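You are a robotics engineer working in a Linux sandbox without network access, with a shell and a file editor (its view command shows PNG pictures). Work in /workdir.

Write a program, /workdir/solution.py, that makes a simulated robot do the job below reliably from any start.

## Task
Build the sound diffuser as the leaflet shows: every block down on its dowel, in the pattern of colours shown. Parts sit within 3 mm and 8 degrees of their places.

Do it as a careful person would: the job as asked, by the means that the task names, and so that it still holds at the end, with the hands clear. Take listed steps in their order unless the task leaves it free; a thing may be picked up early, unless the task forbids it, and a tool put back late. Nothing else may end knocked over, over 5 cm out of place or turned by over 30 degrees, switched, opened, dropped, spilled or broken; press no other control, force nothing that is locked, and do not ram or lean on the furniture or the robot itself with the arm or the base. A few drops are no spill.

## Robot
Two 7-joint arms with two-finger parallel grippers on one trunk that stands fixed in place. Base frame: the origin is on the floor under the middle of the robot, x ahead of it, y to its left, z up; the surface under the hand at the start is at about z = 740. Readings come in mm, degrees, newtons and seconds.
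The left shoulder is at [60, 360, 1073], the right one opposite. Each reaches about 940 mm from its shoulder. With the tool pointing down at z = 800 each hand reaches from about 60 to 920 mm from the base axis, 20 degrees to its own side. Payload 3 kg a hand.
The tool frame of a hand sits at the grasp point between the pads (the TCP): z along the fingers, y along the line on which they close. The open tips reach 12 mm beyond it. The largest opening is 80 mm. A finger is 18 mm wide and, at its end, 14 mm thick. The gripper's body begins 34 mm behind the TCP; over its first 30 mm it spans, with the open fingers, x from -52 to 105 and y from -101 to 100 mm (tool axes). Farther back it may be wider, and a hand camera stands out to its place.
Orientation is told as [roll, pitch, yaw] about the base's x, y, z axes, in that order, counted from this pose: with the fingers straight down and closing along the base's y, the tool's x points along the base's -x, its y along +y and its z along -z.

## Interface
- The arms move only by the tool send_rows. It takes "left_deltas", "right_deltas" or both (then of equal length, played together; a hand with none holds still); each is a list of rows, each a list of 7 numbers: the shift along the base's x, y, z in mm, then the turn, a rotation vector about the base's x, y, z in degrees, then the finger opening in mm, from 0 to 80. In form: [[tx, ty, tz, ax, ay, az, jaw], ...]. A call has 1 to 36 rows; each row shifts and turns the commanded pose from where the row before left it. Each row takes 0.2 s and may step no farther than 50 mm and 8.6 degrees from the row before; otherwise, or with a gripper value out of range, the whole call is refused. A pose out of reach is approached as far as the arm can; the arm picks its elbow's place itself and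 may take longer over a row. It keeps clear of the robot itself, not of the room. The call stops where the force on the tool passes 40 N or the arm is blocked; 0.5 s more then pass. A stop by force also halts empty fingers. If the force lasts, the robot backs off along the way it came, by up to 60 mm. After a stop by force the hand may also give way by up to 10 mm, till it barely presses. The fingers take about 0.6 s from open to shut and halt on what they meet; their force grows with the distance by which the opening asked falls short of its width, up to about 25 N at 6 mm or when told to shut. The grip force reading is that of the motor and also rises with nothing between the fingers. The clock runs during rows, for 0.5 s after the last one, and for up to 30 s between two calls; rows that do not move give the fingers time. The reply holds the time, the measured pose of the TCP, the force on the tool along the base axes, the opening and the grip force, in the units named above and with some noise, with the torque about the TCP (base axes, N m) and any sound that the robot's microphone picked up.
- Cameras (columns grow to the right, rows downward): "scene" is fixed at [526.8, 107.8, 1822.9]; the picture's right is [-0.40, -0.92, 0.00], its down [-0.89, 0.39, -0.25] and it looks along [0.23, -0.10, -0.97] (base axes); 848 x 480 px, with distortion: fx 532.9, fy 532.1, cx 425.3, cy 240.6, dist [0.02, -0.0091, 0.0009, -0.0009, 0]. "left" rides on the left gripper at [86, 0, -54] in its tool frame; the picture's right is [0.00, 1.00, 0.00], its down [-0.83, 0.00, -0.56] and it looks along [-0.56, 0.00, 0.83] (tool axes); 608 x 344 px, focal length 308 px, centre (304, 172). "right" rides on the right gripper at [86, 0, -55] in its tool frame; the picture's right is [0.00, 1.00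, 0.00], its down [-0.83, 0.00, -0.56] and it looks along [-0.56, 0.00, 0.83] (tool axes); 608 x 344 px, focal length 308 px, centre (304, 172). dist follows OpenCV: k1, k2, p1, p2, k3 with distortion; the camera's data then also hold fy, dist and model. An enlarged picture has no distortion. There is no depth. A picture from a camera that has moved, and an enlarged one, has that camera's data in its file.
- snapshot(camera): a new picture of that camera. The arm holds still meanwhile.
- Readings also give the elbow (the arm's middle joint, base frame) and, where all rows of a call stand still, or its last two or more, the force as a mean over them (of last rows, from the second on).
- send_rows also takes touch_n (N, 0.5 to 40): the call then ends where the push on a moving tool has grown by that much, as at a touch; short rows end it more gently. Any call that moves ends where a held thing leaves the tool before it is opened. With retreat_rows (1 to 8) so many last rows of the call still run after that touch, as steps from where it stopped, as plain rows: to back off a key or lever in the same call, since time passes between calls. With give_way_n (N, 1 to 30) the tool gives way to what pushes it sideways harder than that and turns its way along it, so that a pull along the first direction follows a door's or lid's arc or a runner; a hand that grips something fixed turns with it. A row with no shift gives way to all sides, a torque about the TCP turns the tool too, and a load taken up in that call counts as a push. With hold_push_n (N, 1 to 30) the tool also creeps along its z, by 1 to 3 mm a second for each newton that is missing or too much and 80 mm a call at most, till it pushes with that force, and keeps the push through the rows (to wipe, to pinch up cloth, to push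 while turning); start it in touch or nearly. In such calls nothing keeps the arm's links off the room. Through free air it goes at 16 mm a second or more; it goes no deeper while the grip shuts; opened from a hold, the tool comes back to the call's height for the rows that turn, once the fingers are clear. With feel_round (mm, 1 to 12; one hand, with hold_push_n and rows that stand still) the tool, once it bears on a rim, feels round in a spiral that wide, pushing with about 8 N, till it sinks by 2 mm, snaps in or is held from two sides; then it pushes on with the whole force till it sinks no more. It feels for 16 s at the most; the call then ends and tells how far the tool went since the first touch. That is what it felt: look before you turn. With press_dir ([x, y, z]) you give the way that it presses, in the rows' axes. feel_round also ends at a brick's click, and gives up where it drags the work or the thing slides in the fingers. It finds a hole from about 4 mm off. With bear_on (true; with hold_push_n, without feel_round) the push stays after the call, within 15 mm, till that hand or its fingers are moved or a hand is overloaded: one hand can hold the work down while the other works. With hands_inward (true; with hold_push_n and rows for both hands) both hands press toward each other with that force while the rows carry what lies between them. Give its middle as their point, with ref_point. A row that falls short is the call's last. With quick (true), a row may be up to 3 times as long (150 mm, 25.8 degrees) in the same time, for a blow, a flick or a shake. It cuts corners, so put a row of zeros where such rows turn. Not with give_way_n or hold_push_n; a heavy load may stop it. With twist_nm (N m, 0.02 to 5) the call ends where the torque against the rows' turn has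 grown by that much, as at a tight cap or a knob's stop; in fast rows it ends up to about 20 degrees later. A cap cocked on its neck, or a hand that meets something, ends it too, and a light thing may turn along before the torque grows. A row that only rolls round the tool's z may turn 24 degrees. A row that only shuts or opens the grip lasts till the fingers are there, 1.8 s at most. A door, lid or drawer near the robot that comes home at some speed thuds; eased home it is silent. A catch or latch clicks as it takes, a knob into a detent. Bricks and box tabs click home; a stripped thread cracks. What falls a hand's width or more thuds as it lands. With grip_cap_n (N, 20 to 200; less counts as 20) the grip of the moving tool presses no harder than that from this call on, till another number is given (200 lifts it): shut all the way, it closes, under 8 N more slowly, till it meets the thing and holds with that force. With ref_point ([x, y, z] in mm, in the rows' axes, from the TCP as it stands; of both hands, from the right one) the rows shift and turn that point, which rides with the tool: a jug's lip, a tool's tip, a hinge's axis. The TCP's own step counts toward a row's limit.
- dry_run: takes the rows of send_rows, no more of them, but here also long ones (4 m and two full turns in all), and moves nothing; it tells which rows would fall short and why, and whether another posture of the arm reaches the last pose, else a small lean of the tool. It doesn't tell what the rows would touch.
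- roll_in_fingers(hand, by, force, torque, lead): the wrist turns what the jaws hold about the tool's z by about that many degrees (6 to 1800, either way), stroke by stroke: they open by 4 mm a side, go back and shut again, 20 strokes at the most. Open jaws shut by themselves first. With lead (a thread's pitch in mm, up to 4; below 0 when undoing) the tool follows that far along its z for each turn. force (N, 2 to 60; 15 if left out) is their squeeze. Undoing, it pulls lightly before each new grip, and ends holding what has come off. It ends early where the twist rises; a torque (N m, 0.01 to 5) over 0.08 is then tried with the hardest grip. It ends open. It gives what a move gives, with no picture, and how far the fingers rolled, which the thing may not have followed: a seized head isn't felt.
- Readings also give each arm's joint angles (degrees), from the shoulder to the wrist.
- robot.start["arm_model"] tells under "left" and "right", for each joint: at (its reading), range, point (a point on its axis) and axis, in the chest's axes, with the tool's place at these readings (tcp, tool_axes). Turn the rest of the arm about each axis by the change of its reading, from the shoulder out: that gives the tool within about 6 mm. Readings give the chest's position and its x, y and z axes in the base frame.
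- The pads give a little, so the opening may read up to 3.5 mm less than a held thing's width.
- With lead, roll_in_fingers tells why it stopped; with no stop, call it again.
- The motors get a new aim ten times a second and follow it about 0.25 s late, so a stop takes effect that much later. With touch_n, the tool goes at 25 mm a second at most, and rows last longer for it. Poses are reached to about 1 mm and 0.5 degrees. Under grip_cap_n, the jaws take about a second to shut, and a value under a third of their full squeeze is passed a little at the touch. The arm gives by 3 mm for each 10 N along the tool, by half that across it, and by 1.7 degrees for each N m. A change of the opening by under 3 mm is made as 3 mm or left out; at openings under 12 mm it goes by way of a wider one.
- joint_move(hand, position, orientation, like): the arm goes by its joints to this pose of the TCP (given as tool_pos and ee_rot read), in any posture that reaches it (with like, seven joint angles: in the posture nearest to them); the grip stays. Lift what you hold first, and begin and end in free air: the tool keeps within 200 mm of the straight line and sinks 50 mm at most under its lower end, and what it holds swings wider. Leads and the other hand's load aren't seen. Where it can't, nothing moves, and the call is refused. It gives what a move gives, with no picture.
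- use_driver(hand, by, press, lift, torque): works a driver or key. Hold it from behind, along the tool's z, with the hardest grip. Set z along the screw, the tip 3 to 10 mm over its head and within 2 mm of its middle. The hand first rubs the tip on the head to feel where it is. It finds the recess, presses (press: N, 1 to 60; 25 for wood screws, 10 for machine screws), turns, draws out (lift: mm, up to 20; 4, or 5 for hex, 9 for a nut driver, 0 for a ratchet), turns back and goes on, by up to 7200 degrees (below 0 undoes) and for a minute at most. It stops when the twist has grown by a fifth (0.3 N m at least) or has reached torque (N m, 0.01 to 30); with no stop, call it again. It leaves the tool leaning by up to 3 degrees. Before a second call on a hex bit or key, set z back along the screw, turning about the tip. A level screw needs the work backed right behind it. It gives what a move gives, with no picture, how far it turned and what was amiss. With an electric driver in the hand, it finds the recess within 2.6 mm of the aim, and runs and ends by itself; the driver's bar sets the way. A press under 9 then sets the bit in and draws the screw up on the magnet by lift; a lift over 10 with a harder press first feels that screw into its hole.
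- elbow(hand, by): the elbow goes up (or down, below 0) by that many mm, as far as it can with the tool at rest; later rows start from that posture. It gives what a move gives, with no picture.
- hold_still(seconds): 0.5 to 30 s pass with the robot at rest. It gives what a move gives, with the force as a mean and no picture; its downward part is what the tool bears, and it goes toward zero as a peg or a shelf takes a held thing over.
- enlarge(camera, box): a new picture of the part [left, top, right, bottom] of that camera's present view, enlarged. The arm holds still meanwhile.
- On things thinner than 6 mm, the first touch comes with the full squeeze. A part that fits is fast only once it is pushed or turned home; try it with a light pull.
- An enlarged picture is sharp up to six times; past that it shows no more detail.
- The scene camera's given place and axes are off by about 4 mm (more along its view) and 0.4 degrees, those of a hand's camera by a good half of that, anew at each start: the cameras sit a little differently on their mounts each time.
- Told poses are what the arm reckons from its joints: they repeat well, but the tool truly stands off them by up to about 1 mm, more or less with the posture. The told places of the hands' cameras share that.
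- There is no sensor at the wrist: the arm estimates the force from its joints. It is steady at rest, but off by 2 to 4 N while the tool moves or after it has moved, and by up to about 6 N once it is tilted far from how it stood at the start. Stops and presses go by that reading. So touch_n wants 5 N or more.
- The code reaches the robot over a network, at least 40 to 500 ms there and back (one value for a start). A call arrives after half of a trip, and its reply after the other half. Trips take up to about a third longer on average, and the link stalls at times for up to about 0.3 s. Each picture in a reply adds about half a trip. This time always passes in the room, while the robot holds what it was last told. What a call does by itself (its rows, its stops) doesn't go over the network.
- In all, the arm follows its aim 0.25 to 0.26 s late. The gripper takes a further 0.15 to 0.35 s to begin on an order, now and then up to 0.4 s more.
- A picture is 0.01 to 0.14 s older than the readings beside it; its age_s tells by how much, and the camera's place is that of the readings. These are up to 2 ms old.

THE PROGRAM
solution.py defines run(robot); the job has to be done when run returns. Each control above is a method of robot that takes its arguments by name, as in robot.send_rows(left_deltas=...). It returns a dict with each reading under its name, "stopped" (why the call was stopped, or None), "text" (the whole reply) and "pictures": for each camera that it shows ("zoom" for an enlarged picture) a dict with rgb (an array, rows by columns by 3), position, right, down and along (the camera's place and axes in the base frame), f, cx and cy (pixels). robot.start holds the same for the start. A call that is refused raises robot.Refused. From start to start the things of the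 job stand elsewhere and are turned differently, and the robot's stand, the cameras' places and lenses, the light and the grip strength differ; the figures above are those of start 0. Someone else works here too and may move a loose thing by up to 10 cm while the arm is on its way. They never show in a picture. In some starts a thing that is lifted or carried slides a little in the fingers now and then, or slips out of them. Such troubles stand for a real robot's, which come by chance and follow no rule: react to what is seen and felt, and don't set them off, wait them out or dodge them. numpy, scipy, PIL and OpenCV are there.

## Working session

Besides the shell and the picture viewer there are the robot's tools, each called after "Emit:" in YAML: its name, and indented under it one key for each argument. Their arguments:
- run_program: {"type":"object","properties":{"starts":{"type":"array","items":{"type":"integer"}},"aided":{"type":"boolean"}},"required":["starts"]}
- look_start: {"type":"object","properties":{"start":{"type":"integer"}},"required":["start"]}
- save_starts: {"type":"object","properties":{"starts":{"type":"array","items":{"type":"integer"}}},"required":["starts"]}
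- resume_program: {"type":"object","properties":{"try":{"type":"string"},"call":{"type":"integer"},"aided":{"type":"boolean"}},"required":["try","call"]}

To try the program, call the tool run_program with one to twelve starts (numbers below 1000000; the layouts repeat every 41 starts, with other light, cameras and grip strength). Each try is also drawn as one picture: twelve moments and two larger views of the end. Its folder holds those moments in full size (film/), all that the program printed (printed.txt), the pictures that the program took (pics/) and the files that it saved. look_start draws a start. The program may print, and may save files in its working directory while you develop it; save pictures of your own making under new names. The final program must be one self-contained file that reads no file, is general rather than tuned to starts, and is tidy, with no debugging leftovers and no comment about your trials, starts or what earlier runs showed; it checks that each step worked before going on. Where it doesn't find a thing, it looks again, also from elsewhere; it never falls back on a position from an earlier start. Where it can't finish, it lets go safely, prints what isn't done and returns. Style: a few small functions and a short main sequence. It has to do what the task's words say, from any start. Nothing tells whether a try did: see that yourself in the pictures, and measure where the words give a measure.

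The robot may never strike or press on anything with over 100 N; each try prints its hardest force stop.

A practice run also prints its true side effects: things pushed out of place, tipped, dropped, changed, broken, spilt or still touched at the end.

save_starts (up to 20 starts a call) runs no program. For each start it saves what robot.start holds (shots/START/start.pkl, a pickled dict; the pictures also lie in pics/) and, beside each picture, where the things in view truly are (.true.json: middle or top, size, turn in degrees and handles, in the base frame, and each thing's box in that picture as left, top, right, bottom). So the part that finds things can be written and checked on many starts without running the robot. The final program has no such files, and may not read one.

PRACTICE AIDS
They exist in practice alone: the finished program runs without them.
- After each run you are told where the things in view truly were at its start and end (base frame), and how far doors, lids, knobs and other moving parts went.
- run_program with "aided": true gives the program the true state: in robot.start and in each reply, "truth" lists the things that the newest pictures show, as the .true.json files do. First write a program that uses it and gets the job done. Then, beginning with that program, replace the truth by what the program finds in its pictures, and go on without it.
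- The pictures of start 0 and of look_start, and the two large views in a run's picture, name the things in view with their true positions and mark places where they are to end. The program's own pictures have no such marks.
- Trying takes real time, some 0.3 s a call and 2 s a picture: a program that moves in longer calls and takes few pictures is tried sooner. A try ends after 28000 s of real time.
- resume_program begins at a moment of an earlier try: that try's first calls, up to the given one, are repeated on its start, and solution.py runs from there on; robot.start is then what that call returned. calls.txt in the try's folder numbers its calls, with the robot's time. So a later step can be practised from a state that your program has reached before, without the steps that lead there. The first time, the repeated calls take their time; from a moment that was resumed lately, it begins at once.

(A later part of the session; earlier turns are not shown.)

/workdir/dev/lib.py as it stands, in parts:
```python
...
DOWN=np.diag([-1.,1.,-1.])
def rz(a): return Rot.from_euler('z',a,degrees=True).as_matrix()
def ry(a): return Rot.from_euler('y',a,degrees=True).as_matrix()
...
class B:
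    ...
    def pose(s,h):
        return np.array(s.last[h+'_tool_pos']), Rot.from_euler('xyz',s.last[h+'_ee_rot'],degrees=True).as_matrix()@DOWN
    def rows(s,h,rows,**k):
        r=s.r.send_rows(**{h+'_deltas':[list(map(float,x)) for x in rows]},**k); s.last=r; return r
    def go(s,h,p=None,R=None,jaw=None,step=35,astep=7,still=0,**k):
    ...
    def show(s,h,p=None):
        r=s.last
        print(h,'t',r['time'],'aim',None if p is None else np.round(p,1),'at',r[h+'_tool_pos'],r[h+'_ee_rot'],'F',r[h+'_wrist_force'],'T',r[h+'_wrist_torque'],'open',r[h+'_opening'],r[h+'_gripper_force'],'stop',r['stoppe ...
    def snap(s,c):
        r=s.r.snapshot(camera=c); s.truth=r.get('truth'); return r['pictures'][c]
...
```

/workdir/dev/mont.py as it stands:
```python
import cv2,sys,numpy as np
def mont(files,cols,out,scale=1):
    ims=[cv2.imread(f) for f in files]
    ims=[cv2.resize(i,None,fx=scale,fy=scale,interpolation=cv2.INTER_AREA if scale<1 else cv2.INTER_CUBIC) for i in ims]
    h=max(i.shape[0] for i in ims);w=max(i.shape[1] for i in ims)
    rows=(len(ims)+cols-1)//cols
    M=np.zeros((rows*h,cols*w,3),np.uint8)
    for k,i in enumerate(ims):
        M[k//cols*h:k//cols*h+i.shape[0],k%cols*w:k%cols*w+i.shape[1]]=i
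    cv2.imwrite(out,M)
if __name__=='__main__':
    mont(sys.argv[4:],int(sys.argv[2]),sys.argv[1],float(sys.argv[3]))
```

Emit:
run_program:
  starts: [0]
  aided: true

```text
start 0: the program ran to its end; ended at 25 s after 18 calls; force stops 0; side effects: none; picture: runs/006_start0/film.png
truly, at the start (base frame, mm): diffuser frame middle [785.0, -47.0, 755.0], turned 50.0 degrees; cream block middle [645.0, 359.0, 763.0], turned -20.0 degrees; orange block middle [550.0, -440.0, 767.0], turned 143.0 degrees; cream block middle [469.0, 136.0, 755.0], turned 16.0 degrees; blue block middle [822.0, 376.0, 788.0], turned -165.0 degrees; brown block middle [899.0, 347.0, 800.0], turned 105.0 degrees; orange block middle [743.0, -259.0, 775.0], turned -21.0 degrees; orange block middle [755.0, 317.0, 775.0], turned -86.0 degrees; brown block middle [858.0, -365.0, 800.0], turned -88.0 degrees; blue block middle [868.0, -266.0, 788.0], turned 91.0 degrees; cream block middle [492.0, -255.0, 755.0], turned -92.0 degrees; orange block middle [813.0, 299.0, 775.0], turned -87.0 degrees; blue block middle [760.0, -449.0, 788.0], turned -86.0 degrees; blue block middle [790.0, 237.0, 788.0], turned 43.0 degrees; cream block middle [539.0, 122.0, 755.0], turned 69.0 degrees; brown block middle [828.0, -427.0, 800.0], turned 162.0 degrees
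truly, at the end (base frame, mm): diffuser frame middle [666.0, -47.0, 755.0], turned 50.0 degrees; cream block middle [645.0, 359.0, 763.0], turned -20.0 degrees; orange block middle [550.0, -440.0, 767.0], turned 143.0 degrees; cream block middle [469.0, 136.0, 755.0], turned 16.0 degrees; blue block middle [822.0, 376.0, 788.0], turned -165.0 degrees; brown block middle [899.0, 347.0, 800.0], turned 105.0 degrees; orange block middle [743.0, -259.0, 775.0], turned -21.0 degrees; orange block middle [755.0, 317.0, 775.0], turned -86.0 degrees; brown block middle [858.0, -365.0, 800.0], turned -88.0 degrees; blue block middle [868.0, -266.0, 788.0], turned 91.0 degrees; cream block middle [492.0, -255.0, 755.0], turned -92.0 degrees; orange block middle [813.0, 299.0, 775.0], turned -87.0 degrees; blue block middle [760.0, -449.0, 788.0], turned -86.0 degrees; blue block middle [790.0, 237.0, 788.0], turned 43.0 degrees; cream block middle [539.0, 122.0, 755.0], turned 69.0 degrees; brown block middle [828.0, -427.0, 800.0], turned 162.0 degrees
left t 2.1 aim [ 500.  300. 1000.] at [499.7, 299.8, 999.9] [-0.2, 0.0, -0.1] F [-1.3, -1.2, -0.2] T [0.13, -0.18, -0.12] open 80.0 0.2 stop None []
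right t 4.6 aim [ 695.6 -140.4  900. ] at [694.6, -140.3, 899.7] [-0.1, 0.2, -39.9] F [0.3, -1.8, -0.5] T [0.26, -0.04, -0.06] open 30.4 0.1 stop None []
right t 6.5 aim [ 695.6 -140.4  800. ] at [695.8, -140.7, 800.8] [0.0, -0.2, -39.9] F [1.4, -0.7, -0.3] T [0.18, 0.0, -0.05] open 30.4 0.2 stop None []
right t 9.6 aim [ 695.6 -140.4  750. ] at [696.5, -139.9, 766.6] [0.0, -0.2, -39.9] F [1.9, -1.4, -0.5] T [0.32, 0.15, 0.03] open 30.4 0.0 stop stopped in row 10 (right hand): the force on the tool changed by as much as was asked; the commanded pose now lies on the row's line, as far along as the tool got ["stopped in row 10 (right hand): the force on the tool changed by as much as was asked; the commanded pose now lies on the row's line, as far along as the tool got"]
right t 10.6 aim [ 696.5 -139.9  768.6] at [696.6, -140.0, 769.3] [0.0, -0.2, -39.9] F [1.8, -1.3, -1.5] T [0.27, 0.12, -0.1] open 30.4 0.0 stop None []
right t 12.6 aim [ 696.6 -140.   769.3] at [696.4, -140.3, 769.2] [-0.1, -0.1, -40.3] F [1.1, -2.6, -0.9] T [0.32, 0.19, 0.0] open 9.8 24.7 stop None []
right t 16.2 aim [ 636.4 -140.3  769.2] at [636.4, -140.6, 768.9] [0.0, -0.2, -40.5] F [3.3, -1.8, -0.6] T [0.18, 0.06, -0.27] open 9.8 25.4 stop None []
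right t 20.1 aim [ 576.4 -140.3  769.2] at [576.4, -140.5, 768.8] [0.1, 0.2, -39.8] F [4.8, -1.9, -0.7] T [0.43, 0.09, -0.36] open 9.8 25.0 stop None []
right t 21.9 aim [ 576.4 -140.5  768.8] at [576.4, -140.5, 768.8] [0.0, 0.2, -39.3] F [3.0, -1.8, -0.4] T [0.43, 0.14, -0.07] open 29.8 0.0 stop None []
right t 23.7 aim [ 576.4 -140.5  918.8] at [576.3, -140.5, 918.2] [0.0, 0.2, -39.4] F [-0.3, -0.9, -1.8] T [0.15, -0.24, 0.01] open 29.8 0.0 stop None []
{'name': 'diffuser frame', 'centre': [666.0, -47.0, 755.0], 'size': [268.0, 168.0, 31.0], 'yaw': 50.0, 'tilt': 0, 'foot_top_z': [740.0, 771.0]}
```

```bash
cd /workdir; cat > solution.py <<'E'
import sys; sys.path.insert(0,'/workdir/dev')
from lib import *
import time
def run(robot):
    b=B(robot)
    b.go('right',[400,-450,1100],DOWN)
    b.go('left',[620,20,900],rz(30)@DOWN)
    def row(d,n=1,still=0):
        b.rows('left',[[*d,80]]*n+[[0]*6+[80]]*still); print(d,n,b.last['left_tool_pos'],b.last['left_ee_rot'],b.last['left_wrist_force'],b.last['time'])
    for i in range(3): row([0]*6)
    for i in range(5): row([.4,0,0,0,0,0])
    for i in range(5): row([0,-.4,0,0,0,0])
    for i in range(3): row([0,0,0,0,0,.3])
    for i in range(3): row([0,0,0,.3,0,0])
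    for i in range(4): row([0,0,-10,0,0,0],2)
    for i in range(4): row([0,0,10,0,0,0],2,3)
    for i in range(6): row([0,0,-4,0,0,0],2)
    b.rows('left',[[0,0,2,0,0,0,80]]*10,touch_n=8); b.show('left')
    b.rows('left',[[0,0,40,0,0,0,80]]*3); b.show('left')
    for y in (60,120,180,-120,-180,-240):
        print(y,robot.dry_run(left_deltas=[[0,0,0,0,0,y,80]])['text'])
    r=robot.dry_run(left_deltas=[[300,0,0,0,0,0,80]]); print({k:v for k,v in r.items()})
E
```

```text
(no output)
```

Emit:
run_program:
  starts: [0]

```text
start 0: the program ran to its end; ended at 49 s after 44 calls; force stops 0; side effects: none; picture: runs/007_start0/film.png
truly, at the start (base frame, mm): diffuser frame middle [785.0, -47.0, 755.0], turned 50.0 degrees; cream block middle [645.0, 359.0, 763.0], turned -20.0 degrees; orange block middle [550.0, -440.0, 767.0], turned 143.0 degrees; cream block middle [469.0, 136.0, 755.0], turned 16.0 degrees; blue block middle [822.0, 376.0, 788.0], turned -165.0 degrees; brown block middle [899.0, 347.0, 800.0], turned 105.0 degrees; orange block middle [743.0, -259.0, 775.0], turned -21.0 degrees; orange block middle [755.0, 317.0, 775.0], turned -86.0 degrees; brown block middle [858.0, -365.0, 800.0], turned -88.0 degrees; blue block middle [868.0, -266.0, 788.0], turned 91.0 degrees; cream block middle [492.0, -255.0, 755.0], turned -92.0 degrees; orange block middle [813.0, 299.0, 775.0], turned -87.0 degrees; blue block middle [760.0, -449.0, 788.0], turned -86.0 degrees; blue block middle [790.0, 237.0, 788.0], turned 43.0 degrees; cream block middle [539.0, 122.0, 755.0], turned 69.0 degrees; brown block middle [828.0, -427.0, 800.0], turned 162.0 degrees
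truly, at the end (base frame, mm): diffuser frame middle [785.0, -47.0, 755.0], turned 50.0 degrees; cream block middle [645.0, 359.0, 763.0], turned -20.0 degrees; orange block middle [550.0, -440.0, 767.0], turned 143.0 degrees; cream block middle [469.0, 136.0, 755.0], turned 16.0 degrees; blue block middle [822.0, 376.0, 788.0], turned -165.0 degrees; brown block middle [899.0, 347.0, 800.0], turned 105.0 degrees; orange block middle [743.0, -259.0, 775.0], turned -21.0 degrees; orange block middle [755.0, 317.0, 775.0], turned -86.0 degrees; brown block middle [858.0, -365.0, 800.0], turned -88.0 degrees; blue block middle [868.0, -266.0, 788.0], turned 91.0 degrees; cream block middle [492.0, -255.0, 755.0], turned -92.0 degrees; orange block middle [813.0, 299.0, 775.0], turned -87.0 degrees; blue block middle [760.0, -449.0, 788.0], turned -86.0 degrees; blue block middle [790.0, 237.0, 788.0], turned 43.0 degrees; cream block middle [539.0, 122.0, 755.0], turned 69.0 degrees; brown block middle [828.0, -427.0, 800.0], turned 162.0 degrees
.7] 20.2
[0, 0, 0, 0.3, 0, 0] 1 [621.7, 17.8, 899.8] [0.2, 0.0, 31.1] [0.0, -2.9, 0.9] 21.1
[0, 0, 0, 0.3, 0, 0] 1 [621.7, 17.7, 899.8] [0.5, -0.4, 31.0] [0.6, -1.9, 0.6] 22.1
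[0, 0, 0, 0.3, 0, 0] 1 [621.6, 17.7, 899.7] [0.4, -0.4, 31.1] [0.5, -1.8, 0.6] 23.2
[0, 0, -10, 0, 0, 0] 2 [621.9, 17.8, 879.7] [0.5, -0.4, 31.1] [0.2, -1.2, 2.5] 24.4
[0, 0, -10, 0, 0, 0] 2 [622.0, 17.9, 859.6] [0.5, -0.4, 31.1] [-1.2, -0.5, 0.8] 25.6
[0, 0, -10, 0, 0, 0] 2 [621.8, 18.1, 840.2] [0.4, -0.4, 31.1] [-1.0, -1.9, 0.4] 26.8
[0, 0, -10, 0, 0, 0] 2 [622.4, 17.8, 819.7] [0.4, -0.4, 31.1] [0.5, 0.9, 0.4] 28.0
[0, 0, 10, 0, 0, 0] 2 [622.2, 18.0, 839.5] [0.5, -0.4, 31.1] [0.6, -1.7, -0.1] 29.8
[0, 0, 10, 0, 0, 0] 2 [622.0, 17.8, 860.0] [0.4, -0.4, 31.1] [0.2, -1.0, 0.5] 31.6
[0, 0, 10, 0, 0, 0] 2 [621.8, 17.9, 879.9] [0.5, -0.4, 31.1] [-0.4, -1.3, 0.2] 33.4
[0, 0, 10, 0, 0, 0] 2 [621.7, 17.8, 899.9] [0.4, -0.4, 31.1] [0.5, -1.1, -1.1] 35.2
[0, 0, -4, 0, 0, 0] 2 [621.7, 17.8, 891.8] [0.5, -0.4, 31.1] [-0.7, -0.5, 0.9] 36.4
[0, 0, -4, 0, 0, 0] 2 [621.9, 17.7, 884.0] [0.5, -0.4, 31.1] [-1.9, -2.6, 2.3] 37.6
[0, 0, -4, 0, 0, 0] 2 [621.7, 18.0, 875.5] [0.5, -0.4, 31.1] [0.3, -1.0, 0.4] 38.8
[0, 0, -4, 0, 0, 0] 2 [621.9, 17.8, 868.1] [0.4, -0.4, 31.1] [0.7, -1.7, 0.3] 40.0
[0, 0, -4, 0, 0, 0] 2 [621.6, 17.9, 859.9] [0.5, -0.4, 31.1] [-0.3, -2.5, 2.3] 41.2
[0, 0, -4, 0, 0, 0] 2 [622.1, 17.8, 852.2] [0.4, -0.4, 31.1] [0.9, -0.8, -0.6] 42.4
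left t 45.1 aim None at [622.1, 17.8, 871.7] [0.4, -0.4, 31.1] F [-0.9, -2.2, -1.0] T [0.17, -0.14, -0.18] open 80.0 0.1 stop None []
left t 46.5 aim None at [621.6, 18.0, 991.3] [0.5, -0.4, 31.1] F [0.7, -1.0, -0.2] T [0.05, 0.06, -0.03] open 80.0 0.0 stop None []
60 every row is in reach
120 left hand would fall short: row 1 (row 1: joint 7 at its end (1 is at the shoulder); short by 0.0 mm and 26.0 degrees; another posture of the arm reaches the last pose)
180 left hand would fall short: row 1 (row 1: joint 7 at its end (1 is at the shoulder); short by 0.0 mm and 86.0 degrees; another posture of the arm reaches the last pose)
-120 every row is in reach
-180 every row is in reach
-240 every row is in reach
{'stopped': None, 'text': 'left hand would fall short: row 1 (row 1: the arm is stretched; short by 144.0 mm and 0.0 degrees; no clear posture reaches the last pose from here)', 'left hand would fall short': 'row 1 (row 1: the arm is stretched; short by 144.0 mm and 0.0 degrees; no clear posture reaches the last pose from here)', 'pictures': {}}
```

```bash
cd /workdir; cat runs/007_start0/printed.txt | cut -c1-400
```

```text
right t 2.1 aim [ 400. -450. 1100.] at [399.7, -449.4, 1100.0] [0.1, -0.1, 0.1] F [2.9, -1.7, -0.7] T [0.35, 0.27, -0.08] open 80.0 0.0 stop None []
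left t 4.1 aim [620.  20. 900.] at [620.4, 19.8, 899.3] [0.3, 0.1, 30.1] F [-0.5, -0.3, 1.2] T [-0.05, -0.02, 0.03] open 80.0 0.1 stop None []
[0, 0, 0, 0, 0, 0] 1 [620.3, 20.2, 899.6] [0.2, 0.0, 30.0] [1.1, -2.0, 0.0] 5.1
[0, 0, 0, 0, 0, 0] 1 [620.3, 20.2, 899.6] [0.2, 0.0, 30.0] [1.1, -2.1, 0.2] 6.1
[0, 0, 0, 0, 0, 0] 1 [620.3, 20.2, 899.6] [0.2, 0.0, 30.0] [0.9, -1.8, 0.3] 7.1
[0.4, 0, 0, 0, 0, 0] 1 [620.3, 20.2, 899.6] [0.2, 0.0, 30.0] [1.0, -2.0, 0.2] 8.1
[0.4, 0, 0, 0, 0, 0] 1 [620.9, 19.9, 899.7] [0.2, 0.0, 30.1] [0.5, -1.7, -1.1] 9.2
[0.4, 0, 0, 0, 0, 0] 1 [620.9, 19.9, 899.7] [0.2, 0.0, 30.1] [0.3, -1.4, -1.1] 10.2
[0.4, 0, 0, 0, 0, 0] 1 [621.5, 19.3, 899.4] [0.2, 0.0, 30.1] [-2.4, -1.4, -1.6] 11.2
[0.4, 0, 0, 0, 0, 0] 1 [621.6, 19.3, 899.6] [0.2, 0.0, 30.1] [-2.3, -1.4, -1.5] 12.2
[0, -0.4, 0, 0, 0, 0] 1 [621.6, 19.3, 899.5] [0.2, 0.0, 30.1] [-2.3, -1.3, -1.6] 13.2
[0, -0.4, 0, 0, 0, 0] 1 [621.6, 19.3, 899.5] [0.2, 0.0, 30.1] [-2.1, -1.3, -1.6] 14.2
[0, -0.4, 0, 0, 0, 0] 1 [621.8, 18.7, 899.7] [0.2, 0.0, 30.0] [-1.2, -1.8, -0.3] 15.2
[0, -0.4, 0, 0, 0, 0] 1 [622.0, 18.8, 899.9] [0.2, 0.0, 30.1] [-1.1, -2.8, -0.2] 16.1
[0, -0.4, 0, 0, 0, 0] 1 [621.7, 17.7, 899.8] [0.2, 0.0, 30.1] [-0.8, -1.8, 0.7] 17.2
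[0, 0, 0, 0, 0, 0.3] 1 [621.7, 17.8, 899.8] [0.2, 0.0, 30.1] [-0.9, -1.8, 0.6] 18.1
[0, 0, 0, 0, 0, 0.3] 1 [621.7, 17.7, 899.8] [0.2, 0.0, 30.6] [-1.0, -2.7, 0.9] 19.1
[0, 0, 0, 0, 0, 0.3] 1 [621.7, 17.8, 899.8] [0.2, 0.0, 31.1] [-0.1, -3.0, 0.7] 20.2
[0, 0, 0, 0.3, 0, 0] 1 [621.7, 17.8, 899.8] [0.2, 0.0, 31.1] [0.0, -2.9, 0.9] 21.1
[0, 0, 0, 0.3, 0, 0] 1 [621.7, 17.7, 899.8] [0.5, -0.4, 31.0] [0.6, -1.9, 0.6] 22.1
[0, 0, 0, 0.3, 0, 0] 1 [621.6, 17.7, 899.7] [0.4, -0.4, 31.1] [0.5, -1.8, 0.6] 23.2
[0, 0, -10, 0, 0, 0] 2 [621.9, 17.8, 879.7] [0.5, -0.4, 31.1] [0.2, -1.2, 2.5] 24.4
[0, 0, -10, 0, 0, 0] 2 [622.0, 17.9, 859.6] [0.5, -0.4, 31.1] [-1.2, -0.5, 0.8] 25.6
[0, 0, -10, 0, 0, 0] 2 [621.8, 18.1, 840.2] [0.4, -0.4, 31.1] [-1.0, -1.9, 0.4] 26.8
[0, 0, -10, 0, 0, 0] 2 [622.4, 17.8, 819.7] [0.4, -0.4, 31.1] [0.5, 0.9, 0.4] 28.0
[0, 0, 10, 0, 0, 0] 2 [622.2, 18.0, 839.5] [0.5, -0.4, 31.1] [0.6, -1.7, -0.1] 29.8
[0, 0, 10, 0, 0, 0] 2 [622.0, 17.8, 860.0] [0.4, -0.4, 31.1] [0.2, -1.0, 0.5] 31.6
[0, 0, 10, 0, 0, 0] 2 [621.8, 17.9, 879.9] [0.5, -0.4, 31.1] [-0.4, -1.3, 0.2] 33.4
[0, 0, 10, 0, 0, 0] 2 [621.7, 17.8, 899.9] [0.4, -0.4, 31.1] [0.5, -1.1, -1.1] 35.2
[0, 0, -4, 0, 0, 0] 2 [621.7, 17.8, 891.8] [0.5, -0.4, 31.1] [-0.7, -0.5, 0.9] 36.4
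[0, 0, -4, 0, 0, 0] 2 [621.9, 17.7, 884.0] [0.5, -0.4, 31.1] [-1.9, -2.6, 2.3] 37.6
[0, 0, -4, 0, 0, 0] 2 [621.7, 18.0, 875.5] [0.5, -0.4, 31.1] [0.3, -1.0, 0.4] 38.8
[0, 0, -4, 0, 0, 0] 2 [621.9, 17.8, 868.1] [0.4, -0.4, 31.1] [0.7, -1.7, 0.3] 40.0
[0, 0, -4, 0, 0, 0] 2 [621.6, 17.9, 859.9] [0.5, -0.4, 31.1] [-0.3, -2.5, 2.3] 41.2
[0, 0, -4, 0, 0, 0] 2 [622.1, 17.8, 852.2] [0.4, -0.4, 31.1] [0.9, -0.8, -0.6] 42.4
left t 45.1 aim None at [622.1, 17.8, 871.7] [0.4, -0.4, 31.1] F [-0.9, -2.2, -1.0] T [0.17, -0.14, -0.18] open 80.0 0.1 stop None []
left t 46.5 aim None at [621.6, 18.0, 991.3] [0.5, -0.4, 31.1] F [0.7, -1.0, -0.2] T [0.05, 0.06, -0.03] open 80.0 0.0 stop None []
60 every row is in reach
120 left hand would fall short: row 1 (row 1: joint 7 at its end (1 is at the shoulder); short by 0.0 mm and 26.0 degrees; another posture of the arm reaches the last pose)
180 left hand would fall short: row 1 (row 1: joint 7 at its end (1 is at the shoulder); short by 0.0 mm and 86.0 degrees; another posture of the arm reaches the last pose)
-120 every row is in reach
-180 every row is in reach
-240 every row is in reach
{'stopped': None, 'text': 'left hand would fall short: row 1 (row 1: the arm is stretched; short by 144.0 mm and 0.0 degrees; no clear posture reaches the last pose from here)', 'left hand would fall short': 'row 1 (row 1: the arm is stretched; short by 144.0 mm and 0.0 degrees; no clear posture reaches the last pose from here)', 'pictures': {}}
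```

```bash
cd /workdir; cat > solution.py <<'E'
import sys; sys.path.insert(0,'/workdir/dev')
from lib import *
B.show=lambda s,h,p=None: (print(h,p,s.last['stopped']) if s.last['stopped'] or np.linalg.norm(s.pose(h)[0]-p)>3 else None)
def run(robot):
    b=B(robot); out=[]
    for h,s in (('left',1),('right',-1)):
        b.go(h,[520,s*330,1110],ry(30)@DOWN,step=48,astep=8)
    for h,s in (('left',1),('right',-1)):
        out.append(b.snap(h))
        b.go(h,[740,s*330,1080],ry(15)@DOWN,step=48,astep=8); out.append(b.snap(h))
        b.go(h,[620,s*100,1100],ry(20)@DOWN,step=48,astep=8); out.append(b.snap(h))
        if h=='right':
            b.go(h,[640,-30,1080],ry(-20)@DOWN,step=48,astep=8); out.append(b.snap(h))
        b.go(h,[420,s*420,1100],DOWN,step=48,astep=8)
E
```

```text
(no output)
```

Emit:
run_program:
  starts: [41,42,44,46,50,52,54,58,67,71,74,77]

```text
start 41: the program ran to its end; ended at 20 s after 16 calls; force stops 0; side effects: none; picture: runs/008_start41/film.png
truly, at the start (base frame, mm): diffuser frame middle [785.0, -47.0, 755.0], turned 50.0 degrees; cream block middle [644.0, 359.0, 763.0], turned -20.0 degrees; orange block middle [550.0, -440.0, 767.0], turned 143.0 degrees; cream block middle [469.0, 137.0, 755.0], turned 16.0 degrees; blue block middle [822.0, 376.0, 788.0], turned -165.0 degrees; brown block middle [899.0, 348.0, 800.0], turned 105.0 degrees; orange block middle [743.0, -259.0, 775.0], turned -21.0 degrees; orange block middle [755.0, 318.0, 775.0], turned -86.0 degrees; brown block middle [858.0, -365.0, 800.0], turned -88.0 degrees; blue block middle [868.0, -266.0, 788.0], turned 91.0 degrees; cream block middle [492.0, -255.0, 755.0], turned -92.0 degrees; orange block middle [813.0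, 299.0, 775.0], turned -87.0 degrees; blue block middle [760.0, -449.0, 788.0], turned -86.0 degrees; blue block middle [790.0, 237.0, 788.0], turned 43.0 degrees; cream block middle [539.0, 123.0, 755.0], turned 69.0 degrees; brown block middle [828.0, -427.0, 800.0], turned 162.0 degrees
truly, at the end (base frame, mm): diffuser frame middle [785.0, -47.0, 755.0], turned 50.0 degrees; cream block middle [644.0, 359.0, 763.0], turned -20.0 degrees; orange block middle [550.0, -440.0, 767.0], turned 143.0 degrees; cream block middle [469.0, 137.0, 755.0], turned 16.0 degrees; blue block middle [822.0, 376.0, 788.0], turned -165.0 degrees; brown block middle [899.0, 348.0, 800.0], turned 105.0 degrees; orange block middle [743.0, -259.0, 775.0], turned -21.0 degrees; orange block middle [755.0, 318.0, 775.0], turned -86.0 degrees; brown block middle [858.0, -365.0, 800.0], turned -88.0 degrees; blue block middle [868.0, -266.0, 788.0], turned 91.0 degrees; cream block middle [492.0, -255.0, 755.0], turned -92.0 degrees; orange block middle [813.0, 299.0, 775.0], turned -87.0 degrees; blue block middle [760.0, -449.0, 788.0], turned -86.0 degrees; blue block middle [790.0, 237.0, 788.0], turned 43.0 degrees; cream block middle [539.0, 123.0, 755.0], turned 69.0 degrees; brown block middle [828.0, -427.0, 800.0], turned 162.0 degrees

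start 42: the program ran to its end; ended at 22 s after 16 calls; force stops 0; side effects: none; picture: runs/008_start42/film.png
truly, at the start (base frame, mm): diffuser frame middle [675.0, 38.0, 755.0], turned -15.0 degrees; cream block middle [565.0, 274.0, 763.0], turned -113.0 degrees; orange block middle [562.0, -349.0, 775.0], turned -94.0 degrees; cream block middle [439.0, 323.0, 755.0], turned -55.0 degrees; blue block middle [750.0, 437.0, 788.0], turned -79.0 degrees; brown block middle [728.0, 368.0, 800.0], turned -34.0 degrees; orange block middle [698.0, -186.0, 775.0], turned -108.0 degrees; orange block middle [660.0, 345.0, 775.0], turned -172.0 degrees; brown block middle [657.0, -269.0, 800.0], turned 94.0 degrees; blue block middle [758.0, -181.0, 788.0], turned -91.0 degrees; cream block middle [537.0, -196.0, 763.0], turned -157.0 degrees; orange block middle [684.0, 455.0, 775.0], turned -114.0 degrees; blue block middle [630.0, -367.0, 788.0], turned 144.0 degrees; blue block middle [678.0, 276.0, 788.0], turned 146.0 degrees; cream block middle [566.0, 360.0, 763.0], turned 126.0 degrees; brown block middle [720.0, -366.0, 800.0], turned 102.0 degrees
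truly, at the end (base frame, mm): diffuser frame middle [675.0, 38.0, 755.0], turned -15.0 degrees; cream block middle [565.0, 274.0, 763.0], turned -113.0 degrees; orange block middle [562.0, -349.0, 775.0], turned -94.0 degrees; cream block middle [439.0, 323.0, 755.0], turned -55.0 degrees; blue block middle [750.0, 437.0, 788.0], turned -79.0 degrees; brown block middle [728.0, 368.0, 800.0], turned -34.0 degrees; orange block middle [698.0, -186.0, 775.0], turned -108.0 degrees; orange block middle [660.0, 345.0, 775.0], turned -172.0 degrees; brown block middle [657.0, -269.0, 800.0], turned 94.0 degrees; blue block middle [758.0, -181.0, 788.0], turned -91.0 degrees; cream block middle [537.0, -196.0, 763.0], turned -157.0 degrees; orange block middle [684.0, 455.0, 775.0], turned -114.0 degrees; blue block middle [630.0, -367.0, 788.0], turned 144.0 degrees; blue block middle [678.0, 276.0, 788.0], turned 146.0 degrees; cream block middle [566.0, 360.0, 763.0], turned 126.0 degrees; brown block middle [720.0, -366.0, 800.0], turned 102.0 degrees

start 44: the program ran to its end; ended at 19 s after 16 calls; force stops 0; side effects: none; picture: runs/008_start44/film.png
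truly, at the start (base frame, mm): diffuser frame middle [786.0, 65.0, 755.0], turned 68.0 degrees; cream block middle [650.0, 456.0, 763.0], turned -132.0 degrees; orange block middle [646.0, -344.0, 775.0], turned -101.0 degrees; cream block middle [553.0, 268.0, 755.0], turned -55.0 degrees; blue block middle [834.0, 454.0, 788.0], turned 166.0 degrees; brown block middle [868.0, 387.0, 800.0], turned -120.0 degrees; orange block middle [825.0, -167.0, 775.0], turned -97.0 degrees; orange block middle [772.0, 396.0, 775.0], turned -74.0 degrees; brown block middle [867.0, -367.0, 800.0], turned 73.0 degrees; blue block middle [885.0, -204.0, 788.0], turned -150.0 degrees; cream block middle [698.0, -181.0, 763.0], turned 178.0 degrees; orange block middle [760.0, 469.0, 775.0], turned -98.0 degrees; blue block middle [721.0, -348.0, 788.0], turned 176.0 degrees; blue block middle [731.0, 283.0, 788.0], turned 124.0 degrees; cream block middle [656.0, 344.0, 763.0], turned 155.0 degrees; brown block middle [783.0, -374.0, 800.0], turned -29.0 degrees
truly, at the end (base frame, mm): diffuser frame middle [786.0, 65.0, 755.0], turned 68.0 degrees; cream block middle [650.0, 456.0, 763.0], turned -132.0 degrees; orange block middle [646.0, -344.0, 775.0], turned -101.0 degrees; cream block middle [553.0, 268.0, 755.0], turned -55.0 degrees; blue block middle [834.0, 454.0, 788.0], turned 166.0 degrees; brown block middle [868.0, 387.0, 800.0], turned -120.0 degrees; orange block middle [825.0, -167.0, 775.0], turned -97.0 degrees; orange block middle [772.0, 396.0, 775.0], turned -74.0 degrees; brown block middle [867.0, -367.0, 800.0], turned 73.0 degrees; blue block middle [885.0, -204.0, 788.0], turned -150.0 degrees; cream block middle [698.0, -181.0, 763.0], turned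 178.0 degrees; orange block middle [760.0, 469.0, 775.0], turned -98.0 degrees; blue block middle [721.0, -348.0, 788.0], turned 176.0 degrees; blue block middle [731.0, 283.0, 788.0], turned 124.0 degrees; cream block middle [656.0, 344.0, 763.0], turned 155.0 degrees; brown block middle [783.0, -374.0, 800.0], turned -29.0 degrees

start 46: the program ran to its end; ended at 21 s after 16 calls; force stops 0; side effects: none; picture: runs/008_start46/film.png
truly, at the start (base frame, mm): diffuser frame middle [673.0, -53.0, 755.0], turned -158.0 degrees; cream block middle [392.0, 193.0, 755.0], turned 49.0 degrees; orange block middle [595.0, -427.0, 775.0], turned -169.0 degrees; cream block middle [482.0, 133.0, 755.0], turned -66.0 degrees; blue block middle [758.0, 389.0, 788.0], turned -81.0 degrees; brown block middle [772.0, 122.0, 792.0], turned -18.0 degrees; orange block middle [672.0, -285.0, 775.0], turned -94.0 degrees; orange block middle [632.0, 326.0, 775.0], turned -140.0 degrees; brown block middle [769.0, -370.0, 800.0], turned -89.0 degrees; blue block middle [770.0, -286.0, 788.0], turned -91.0 degrees; cream block middle [463.0, -233.0, 755.0], turned 162.0 degrees; orange block middle [660.0, 389.0, 775.0], turned -98.0 degrees; blue block middle [655.0, -455.0, 788.0], turned -96.0 degrees; blue block middle [658.0, 242.0, 788.0], turned 125.0 degrees; cream block middle [414.0, 298.0, 755.0], turned 171.0 degrees; brown block middle [748.0, -435.0, 800.0], turned -136.0 degrees
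truly, at the end (base frame, mm): diffuser frame middle [673.0, -53.0, 755.0], turned -158.0 degrees; cream block middle [392.0, 193.0, 755.0], turned 49.0 degrees; orange block middle [595.0, -427.0, 775.0], turned -169.0 degrees; cream block middle [482.0, 133.0, 755.0], turned -66.0 degrees; blue block middle [758.0, 389.0, 788.0], turned -81.0 degrees; brown block middle [772.0, 122.0, 792.0], turned -18.0 degrees; orange block middle [672.0, -285.0, 775.0], turned -94.0 degrees; orange block middle [632.0, 326.0, 775.0], turned -140.0 degrees; brown block middle [769.0, -370.0, 800.0], turned -89.0 degrees; blue block middle [770.0, -286.0, 788.0], turned -91.0 degrees; cream block middle [463.0, -233.0, 755.0], turned 162.0 degrees; orange block middle [660.0, 389.0, 775.0], turned -98.0 degrees; blue block middle [655.0, -455.0, 788.0], turned -96.0 degrees; blue block middle [658.0, 242.0, 788.0], turned 125.0 degrees; cream block middle [414.0, 298.0, 755.0], turned 171.0 degrees; brown block middle [748.0, -435.0, 800.0], turned -136.0 degrees

start 50: the program ran to its end; ended at 20 s after 16 calls; force stops 0; side effects: none; picture: runs/008_start50/film.png
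truly, at the start (base frame, mm): diffuser frame middle [792.0, -49.0, 755.0], turned -106.0 degrees; cream block middle [661.0, 372.0, 763.0], turned -90.0 degrees; orange block middle [693.0, -383.0, 775.0], turned -46.0 degrees; cream block middle [566.0, 284.0, 755.0], turned -120.0 degrees; blue block middle [857.0, 361.0, 788.0], turned -85.0 degrees; brown block middle [817.0, 281.0, 800.0], turned 68.0 degrees; orange block middle [789.0, -276.0, 775.0], turned -162.0 degrees; orange block middle [755.0, 282.0, 775.0], turned -86.0 degrees; brown block middle [876.0, -381.0, 800.0], turned 12.0 degrees; blue block middle [879.0, -279.0, 788.0], turned 52.0 degrees; cream block middle [624.0, -161.0, 755.0], turned -11.0 degrees; orange block middle [730.0, 373.0, 775.0], turned 56.0 degrees; blue block middle [757.0, -462.0, 788.0], turned 157.0 degrees; blue block middle [756.0, 187.0, 788.0], turned 101.0 degrees; cream block middle [638.0, 272.0, 763.0], turned 13.0 degrees; brown block middle [851.0, -468.0, 800.0], turned 146.0 degrees
truly, at the end (base frame, mm): diffuser frame middle [792.0, -49.0, 755.0], turned -106.0 degrees; cream block middle [661.0, 372.0, 763.0], turned -90.0 degrees; orange block middle [693.0, -383.0, 775.0], turned -46.0 degrees; cream block middle [566.0, 284.0, 755.0], turned -120.0 degrees; blue block middle [857.0, 361.0, 788.0], turned -85.0 degrees; brown block middle [817.0, 281.0, 800.0], turned 68.0 degrees; orange block middle [789.0, -276.0, 775.0], turned -162.0 degrees; orange block middle [755.0, 282.0, 775.0], turned -86.0 degrees; brown block middle [876.0, -381.0, 800.0], turned 12.0 degrees; blue block middle [879.0, -279.0, 788.0], turned 52.0 degrees; cream block middle [624.0, -161.0, 755.0], turned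 -11.0 degrees; orange block middle [730.0, 373.0, 775.0], turned 56.0 degrees; blue block middle [757.0, -462.0, 788.0], turned 157.0 degrees; blue block middle [756.0, 187.0, 788.0], turned 101.0 degrees; cream block middle [638.0, 272.0, 763.0], turned 13.0 degrees; brown block middle [851.0, -468.0, 800.0], turned 146.0 degrees

start 52: the program ran to its end; ended at 22 s after 16 calls; force stops 0; side effects: none; picture: runs/008_start52/film.png
truly, at the start (base frame, mm): diffuser frame middle [688.0, -112.0, 755.0], turned 1.0 degrees; cream block middle [614.0, 133.0, 763.0], turned -22.0 degrees; orange block middle [602.0, -488.0, 775.0], turned 99.0 degrees; cream block middle [614.0, 213.0, 763.0], turned 170.0 degrees; blue block middle [778.0, 319.0, 788.0], turned -15.0 degrees; brown block middle [677.0, 251.0, 800.0], turned 24.0 degrees; orange block middle [714.0, -328.0, 775.0], turned -92.0 degrees; orange block middle [743.0, 252.0, 775.0], turned -23.0 degrees; brown block middle [848.0, -425.0, 800.0], turned -96.0 degrees; blue block middle [791.0, -350.0, 788.0], turned -30.0 degrees; cream block middle [591.0, -315.0, 763.0], turned 31.0 degrees; orange block middle [692.0, 315.0, 775.0], turned 73.0 degrees; blue block middle [691.0, -514.0, 788.0], turned -106.0 degrees; blue block middle [687.0, 165.0, 788.0], turned -2.0 degrees; cream block middle [401.0, 307.0, 755.0], turned -40.0 degrees; brown block middle [775.0, -467.0, 800.0], turned -171.0 degrees
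truly, at the end (base frame, mm): diffuser frame middle [688.0, -112.0, 755.0], turned 1.0 degrees; cream block middle [614.0, 133.0, 763.0], turned -22.0 degrees; orange block middle [602.0, -488.0, 775.0], turned 99.0 degrees; cream block middle [614.0, 213.0, 763.0], turned 170.0 degrees; blue block middle [778.0, 319.0, 788.0], turned -15.0 degrees; brown block middle [677.0, 251.0, 800.0], turned 24.0 degrees; orange block middle [714.0, -328.0, 775.0], turned -92.0 degrees; orange block middle [743.0, 252.0, 775.0], turned -23.0 degrees; brown block middle [848.0, -425.0, 800.0], turned -96.0 degrees; blue block middle [791.0, -350.0, 788.0], turned -30.0 degrees; cream block middle [591.0, -315.0, 763.0], turned 31.0 degrees; orange block middle [692.0, 315.0, 775.0], turned 73.0 degrees; blue block middle [691.0, -514.0, 788.0], turned -106.0 degrees; blue block middle [687.0, 165.0, 788.0], turned -2.0 degrees; cream block middle [401.0, 307.0, 755.0], turned -40.0 degrees; brown block middle [775.0, -467.0, 800.0], turned -171.0 degrees

start 54: the program ran to its end; ended at 18 s after 16 calls; force stops 0; side effects: none; picture: runs/008_start54/film.png
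truly, at the start (base frame, mm): diffuser frame middle [666.0, 126.0, 755.0], turned -25.0 degrees; cream block middle [559.0, 483.0, 763.0], turned 68.0 degrees; orange block middle [592.0, -187.0, 775.0], turned -151.0 degrees; cream block middle [447.0, 301.0, 755.0], turned -70.0 degrees; blue block middle [791.0, 484.0, 788.0], turned -102.0 degrees; brown block middle [774.0, 419.0, 800.0], turned -93.0 degrees; orange block middle [636.0, -91.0, 775.0], turned 45.0 degrees; orange block middle [657.0, 437.0, 775.0], turned -61.0 degrees; brown block middle [779.0, -172.0, 800.0], turned -68.0 degrees; blue block middle [766.0, -79.0, 788.0], turned 40.0 degrees; cream block middle [552.0, -117.0, 763.0], turned -80.0 degrees; orange block middle [675.0, 502.0, 775.0], turned -98.0 degrees; blue block middle [647.0, -255.0, 788.0], turned -54.0 degrees; blue block middle [649.0, 343.0, 788.0], turned 36.0 degrees; cream block middle [560.0, 341.0, 763.0], turned 130.0 degrees; brown block middle [728.0, -259.0, 800.0], turned 162.0 degrees
truly, at the end (base frame, mm): diffuser frame middle [666.0, 126.0, 755.0], turned -25.0 degrees; cream block middle [559.0, 483.0, 763.0], turned 68.0 degrees; orange block middle [592.0, -187.0, 775.0], turned -151.0 degrees; cream block middle [447.0, 301.0, 755.0], turned -70.0 degrees; blue block middle [791.0, 484.0, 788.0], turned -102.0 degrees; brown block middle [774.0, 419.0, 800.0], turned -93.0 degrees; orange block middle [636.0, -91.0, 775.0], turned 45.0 degrees; orange block middle [657.0, 437.0, 775.0], turned -61.0 degrees; brown block middle [779.0, -172.0, 800.0], turned -68.0 degrees; blue block middle [766.0, -79.0, 788.0], turned 40.0 degrees; cream block middle [552.0, -117.0, 763.0], turned -80.0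 degrees; orange block middle [675.0, 502.0, 775.0], turned -98.0 degrees; blue block middle [647.0, -255.0, 788.0], turned -54.0 degrees; blue block middle [649.0, 343.0, 788.0], turned 36.0 degrees; cream block middle [560.0, 341.0, 763.0], turned 130.0 degrees; brown block middle [728.0, -259.0, 800.0], turned 162.0 degrees

start 58: the program ran to its end; ended at 20 s after 16 calls; force stops 0; side effects: none; picture: runs/008_start58/film.png
truly, at the start (base frame, mm): diffuser frame middle [625.0, -11.0, 755.0], turned 165.0 degrees; cream block middle [469.0, 275.0, 755.0], turned -93.0 degrees; orange block middle [423.0, -480.0, 767.0], turned -46.0 degrees; cream block middle [538.0, 207.0, 763.0], turned 170.0 degrees; blue block middle [760.0, 371.0, 788.0], turned -80.0 degrees; brown block middle [720.0, 300.0, 800.0], turned -158.0 degrees; orange block middle [669.0, -299.0, 775.0], turned -91.0 degrees; orange block middle [625.0, 298.0, 775.0], turned 61.0 degrees; brown block middle [755.0, -385.0, 800.0], turned -157.0 degrees; blue block middle [735.0, -278.0, 788.0], turned 176.0 degrees; cream block middle [558.0, -266.0, 763.0], turned -151.0 degrees; orange block middle [662.0, 369.0, 775.0], turned -97.0 degrees; blue block middle [685.0, -482.0, 788.0], turned 3.0 degrees; blue block middle [691.0, 197.0, 788.0], turned 177.0 degrees; cream block middle [430.0, 167.0, 755.0], turned 123.0 degrees; brown block middle [757.0, -478.0, 800.0], turned -100.0 degrees
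truly, at the end (base frame, mm): diffuser frame middle [625.0, -11.0, 755.0], turned 165.0 degrees; cream block middle [469.0, 275.0, 755.0], turned -93.0 degrees; orange block middle [423.0, -480.0, 767.0], turned -46.0 degrees; cream block middle [538.0, 207.0, 763.0], turned 170.0 degrees; blue block middle [760.0, 371.0, 788.0], turned -80.0 degrees; brown block middle [720.0, 300.0, 800.0], turned -158.0 degrees; orange block middle [669.0, -299.0, 775.0], turned -91.0 degrees; orange block middle [625.0, 298.0, 775.0], turned 61.0 degrees; brown block middle [755.0, -385.0, 800.0], turned -157.0 degrees; blue block middle [735.0, -278.0, 788.0], turned 176.0 degrees; cream block middle [558.0, -266.0, 763.0], turned -151.0 degrees; orange block middle [662.0, 369.0, 775.0], turned -97.0 degrees; blue block middle [685.0, -482.0, 788.0], turned 3.0 degrees; blue block middle [691.0, 197.0, 788.0], turned 177.0 degrees; cream block middle [430.0, 167.0, 755.0], turned 123.0 degrees; brown block middle [757.0, -478.0, 800.0], turned -100.0 degrees

start 67: the program ran to its end; ended at 26 s after 16 calls; force stops 0; side effects: none; picture: runs/008_start67/film.png
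truly, at the start (base frame, mm): diffuser frame middle [766.0, -8.0, 755.0], turned 174.0 degrees; cream block middle [555.0, 137.0, 755.0], turned -89.0 degrees; orange block middle [542.0, -465.0, 767.0], turned 73.0 degrees; cream block middle [496.0, 249.0, 755.0], turned -45.0 degrees; blue block middle [858.0, 369.0, 788.0], turned -81.0 degrees; brown block middle [874.0, 302.0, 800.0], turned -160.0 degrees; orange block middle [797.0, -314.0, 775.0], turned -176.0 degrees; orange block middle [886.0, 206.0, 775.0], turned 57.0 degrees; brown block middle [856.0, -386.0, 800.0], turned -151.0 degrees; blue block middle [860.0, -308.0, 788.0], turned -138.0 degrees; cream block middle [683.0, -179.0, 755.0], turned 79.0 degrees; orange block middle [783.0, 333.0, 775.0], turned 42.0 degrees; blue block middle [756.0, -430.0, 788.0], turned -44.0 degrees; blue block middle [739.0, 217.0, 788.0], turned -173.0 degrees; cream block middle [564.0, 312.0, 755.0], turned 13.0 degrees; brown block middle [872.0, -447.0, 800.0], turned -84.0 degrees
truly, at the end (base frame, mm): diffuser frame middle [766.0, -8.0, 755.0], turned 174.0 degrees; cream block middle [555.0, 137.0, 755.0], turned -89.0 degrees; orange block middle [542.0, -465.0, 767.0], turned 73.0 degrees; cream block middle [496.0, 249.0, 755.0], turned -45.0 degrees; blue block middle [858.0, 369.0, 788.0], turned -81.0 degrees; brown block middle [874.0, 302.0, 800.0], turned -160.0 degrees; orange block middle [797.0, -314.0, 775.0], turned -176.0 degrees; orange block middle [886.0, 206.0, 775.0], turned 57.0 degrees; brown block middle [856.0, -386.0, 800.0], turned -151.0 degrees; blue block middle [860.0, -308.0, 788.0], turned -138.0 degrees; cream block middle [683.0, -179.0, 755.0], turned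 79.0 degrees; orange block middle [783.0, 333.0, 775.0], turned 42.0 degrees; blue block middle [756.0, -430.0, 788.0], turned -44.0 degrees; blue block middle [739.0, 217.0, 788.0], turned -173.0 degrees; cream block middle [564.0, 312.0, 755.0], turned 13.0 degrees; brown block middle [872.0, -447.0, 800.0], turned -84.0 degrees

start 71: the program ran to its end; ended at 17 s after 16 calls; force stops 0; side effects: none; picture: runs/008_start71/film.png
truly, at the start (base frame, mm): diffuser frame middle [800.0, 76.0, 755.0], turned 93.0 degrees; cream block middle [589.0, 516.0, 763.0], turned -176.0 degrees; orange block middle [503.0, -302.0, 767.0], turned 91.0 degrees; cream block middle [600.0, 345.0, 763.0], turned 126.0 degrees; blue block middle [776.0, 484.0, 788.0], turned -65.0 degrees; brown block middle [806.0, 411.0, 800.0], turned -93.0 degrees; orange block middle [718.0, -135.0, 775.0], turned -93.0 degrees; orange block middle [676.0, 409.0, 775.0], turned 54.0 degrees; brown block middle [844.0, -238.0, 800.0], turned -115.0 degrees; blue block middle [753.0, -251.0, 788.0], turned -39.0 degrees; cream block middle [661.0, -22.0, 755.0], turned 14.0 degrees; orange block middle [674.0, 502.0, 775.0], turned -45.0 degrees; blue block middle [682.0, -284.0, 788.0], turned -75.0 degrees; blue block middle [709.0, 327.0, 788.0], turned -92.0 degrees; cream block middle [610.0, 410.0, 763.0], turned -97.0 degrees; brown block middle [853.0, -328.0, 800.0], turned 180.0 degrees
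truly, at the end (base frame, mm): diffuser frame middle [800.0, 76.0, 755.0], turned 93.0 degrees; cream block middle [589.0, 516.0, 763.0], turned -176.0 degrees; orange block middle [503.0, -302.0, 767.0], turned 91.0 degrees; cream block middle [600.0, 345.0, 763.0], turned 126.0 degrees; blue block middle [776.0, 484.0, 788.0], turned -65.0 degrees; brown block middle [806.0, 411.0, 800.0], turned -93.0 degrees; orange block middle [718.0, -135.0, 775.0], turned -93.0 degrees; orange block middle [676.0, 409.0, 775.0], turned 54.0 degrees; brown block middle [844.0, -238.0, 800.0], turned -115.0 degrees; blue block middle [753.0, -251.0, 788.0], turned -39.0 degrees; cream block middle [661.0, -22.0, 755.0], turned 14.0 degrees; orange block middle [674.0, 502.0, 775.0], turned -45.0 degrees; blue block middle [682.0, -284.0, 788.0], turned -75.0 degrees; blue block middle [709.0, 327.0, 788.0], turned -92.0 degrees; cream block middle [610.0, 410.0, 763.0], turned -97.0 degrees; brown block middle [853.0, -328.0, 800.0], turned 180.0 degrees

start 74: the program ran to its end; ended at 22 s after 16 calls; force stops 0; side effects: none; picture: runs/008_start74/film.png
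truly, at the start (base frame, mm): diffuser frame middle [663.0, -95.0, 755.0], turned 164.0 degrees; cream block middle [427.0, 301.0, 755.0], turned 85.0 degrees; orange block middle [360.0, -460.0, 767.0], turned 23.0 degrees; cream block middle [528.0, 65.0, 755.0], turned 5.0 degrees; blue block middle [755.0, 241.0, 788.0], turned 29.0 degrees; brown block middle [843.0, 256.0, 792.0], turned -2.0 degrees; orange block middle [671.0, -351.0, 775.0], turned -93.0 degrees; orange block middle [630.0, 212.0, 775.0], turned -166.0 degrees; brown block middle [767.0, -418.0, 800.0], turned 27.0 degrees; blue block middle [735.0, -352.0, 788.0], turned 92.0 degrees; cream block middle [470.0, -304.0, 755.0], turned 9.0 degrees; orange block middle [635.0, 317.0, 775.0], turned 105.0 degrees; blue block middle [643.0, -502.0, 788.0], turned -98.0 degrees; blue block middle [694.0, 295.0, 788.0], turned -175.0 degrees; cream block middle [554.0, 285.0, 763.0], turned -97.0 degrees; brown block middle [753.0, -490.0, 800.0], turned -101.0 degrees
truly, at the end (base frame, mm): diffuser frame middle [663.0, -95.0, 755.0], turned 164.0 degrees; cream block middle [427.0, 301.0, 755.0], turned 85.0 degrees; orange block middle [360.0, -460.0, 767.0], turned 23.0 degrees; cream block middle [528.0, 65.0, 755.0], turned 5.0 degrees; blue block middle [755.0, 241.0, 788.0], turned 29.0 degrees; brown block middle [843.0, 256.0, 792.0], turned -2.0 degrees; orange block middle [671.0, -351.0, 775.0], turned -93.0 degrees; orange block middle [630.0, 212.0, 775.0], turned -166.0 degrees; brown block middle [767.0, -418.0, 800.0], turned 27.0 degrees; blue block middle [735.0, -352.0, 788.0], turned 92.0 degrees; cream block middle [470.0, -304.0, 755.0], turned 9.0 degrees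; orange block middle [635.0, 317.0, 775.0], turned 105.0 degrees; blue block middle [643.0, -502.0, 788.0], turned -98.0 degrees; blue block middle [694.0, 295.0, 788.0], turned -175.0 degrees; cream block middle [554.0, 285.0, 763.0], turned -97.0 degrees; brown block middle [753.0, -490.0, 800.0], turned -101.0 degrees

start 77: the program ran to its end; ended at 21 s after 16 calls; force stops 0; side effects: none; picture: runs/008_start77/film.png
truly, at the start (base frame, mm): diffuser frame middle [764.0, 156.0, 755.0], turned -6.0 degrees; cream block middle [540.0, 451.0, 755.0], turned 49.0 degrees; orange block middle [678.0, -326.0, 775.0], turned -121.0 degrees; cream block middle [513.0, 366.0, 755.0], turned 173.0 degrees; blue block middle [858.0, 519.0, 788.0], turned -81.0 degrees; brown block middle [726.0, 362.0, 800.0], turned 1.0 degrees; orange block middle [737.0, -155.0, 775.0], turned -167.0 degrees; orange block middle [776.0, 442.0, 775.0], turned -3.0 degrees; brown block middle [852.0, -238.0, 800.0], turned -130.0 degrees; blue block middle [821.0, -132.0, 788.0], turned -132.0 degrees; cream block middle [630.0, 1.0, 755.0], turned -19.0 degrees; orange block middle [740.0, 505.0, 775.0], turned 167.0 degrees; blue block middle [749.0, -296.0, 788.0], turned -79.0 degrees; blue block middle [796.0, 386.0, 788.0], turned -97.0 degrees; cream block middle [521.0, 286.0, 755.0], turned 168.0 degrees; brown block middle [821.0, -305.0, 800.0], turned 102.0 degrees
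truly, at the end (base frame, mm): diffuser frame middle [764.0, 156.0, 755.0], turned -6.0 degrees; cream block middle [540.0, 451.0, 755.0], turned 49.0 degrees; orange block middle [678.0, -326.0, 775.0], turned -121.0 degrees; cream block middle [513.0, 366.0, 755.0], turned 173.0 degrees; blue block middle [858.0, 519.0, 788.0], turned -81.0 degrees; brown block middle [726.0, 362.0, 800.0], turned 1.0 degrees; orange block middle [737.0, -155.0, 775.0], turned -167.0 degrees; orange block middle [776.0, 442.0, 775.0], turned -3.0 degrees; brown block middle [852.0, -238.0, 800.0], turned -130.0 degrees; blue block middle [821.0, -132.0, 788.0], turned -132.0 degrees; cream block middle [630.0, 1.0, 755.0], turned -19.0 degrees; orange block middle [740.0, 505.0, 775.0], turned 167.0 degrees; blue block middle [749.0, -296.0, 788.0], turned -79.0 degrees; blue block middle [796.0, 386.0, 788.0], turned -97.0 degrees; cream block middle [521.0, 286.0, 755.0], turned 168.0 degrees; brown block middle [821.0, -305.0, 800.0], turned 102.0 degrees
```

```bash
cd /workdir; cat runs/008_*/printed.txt; ls runs/008_start41/pics/*.png; f=""; for s in 41 52 71 74; do f="$f $(ls runs/008_start$s/pics/*.png | grep -v 000_ | sed -n '1p;2p;3p;5p;6p;7p')"; done; python3 dev/mont.py view/m1.png 3 0.9 $f
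```

```text
runs/008_start41/pics/000_left.png
runs/008_start41/pics/000_right.png
runs/008_start41/pics/000_scene.png
runs/008_start41/pics/003_left.png
runs/008_start41/pics/006_left.png
runs/008_start41/pics/008_left.png
runs/008_start41/pics/011_right.png
runs/008_start41/pics/013_right.png
runs/008_start41/pics/015_right.png
runs/008_start41/pics/018_right.png
```

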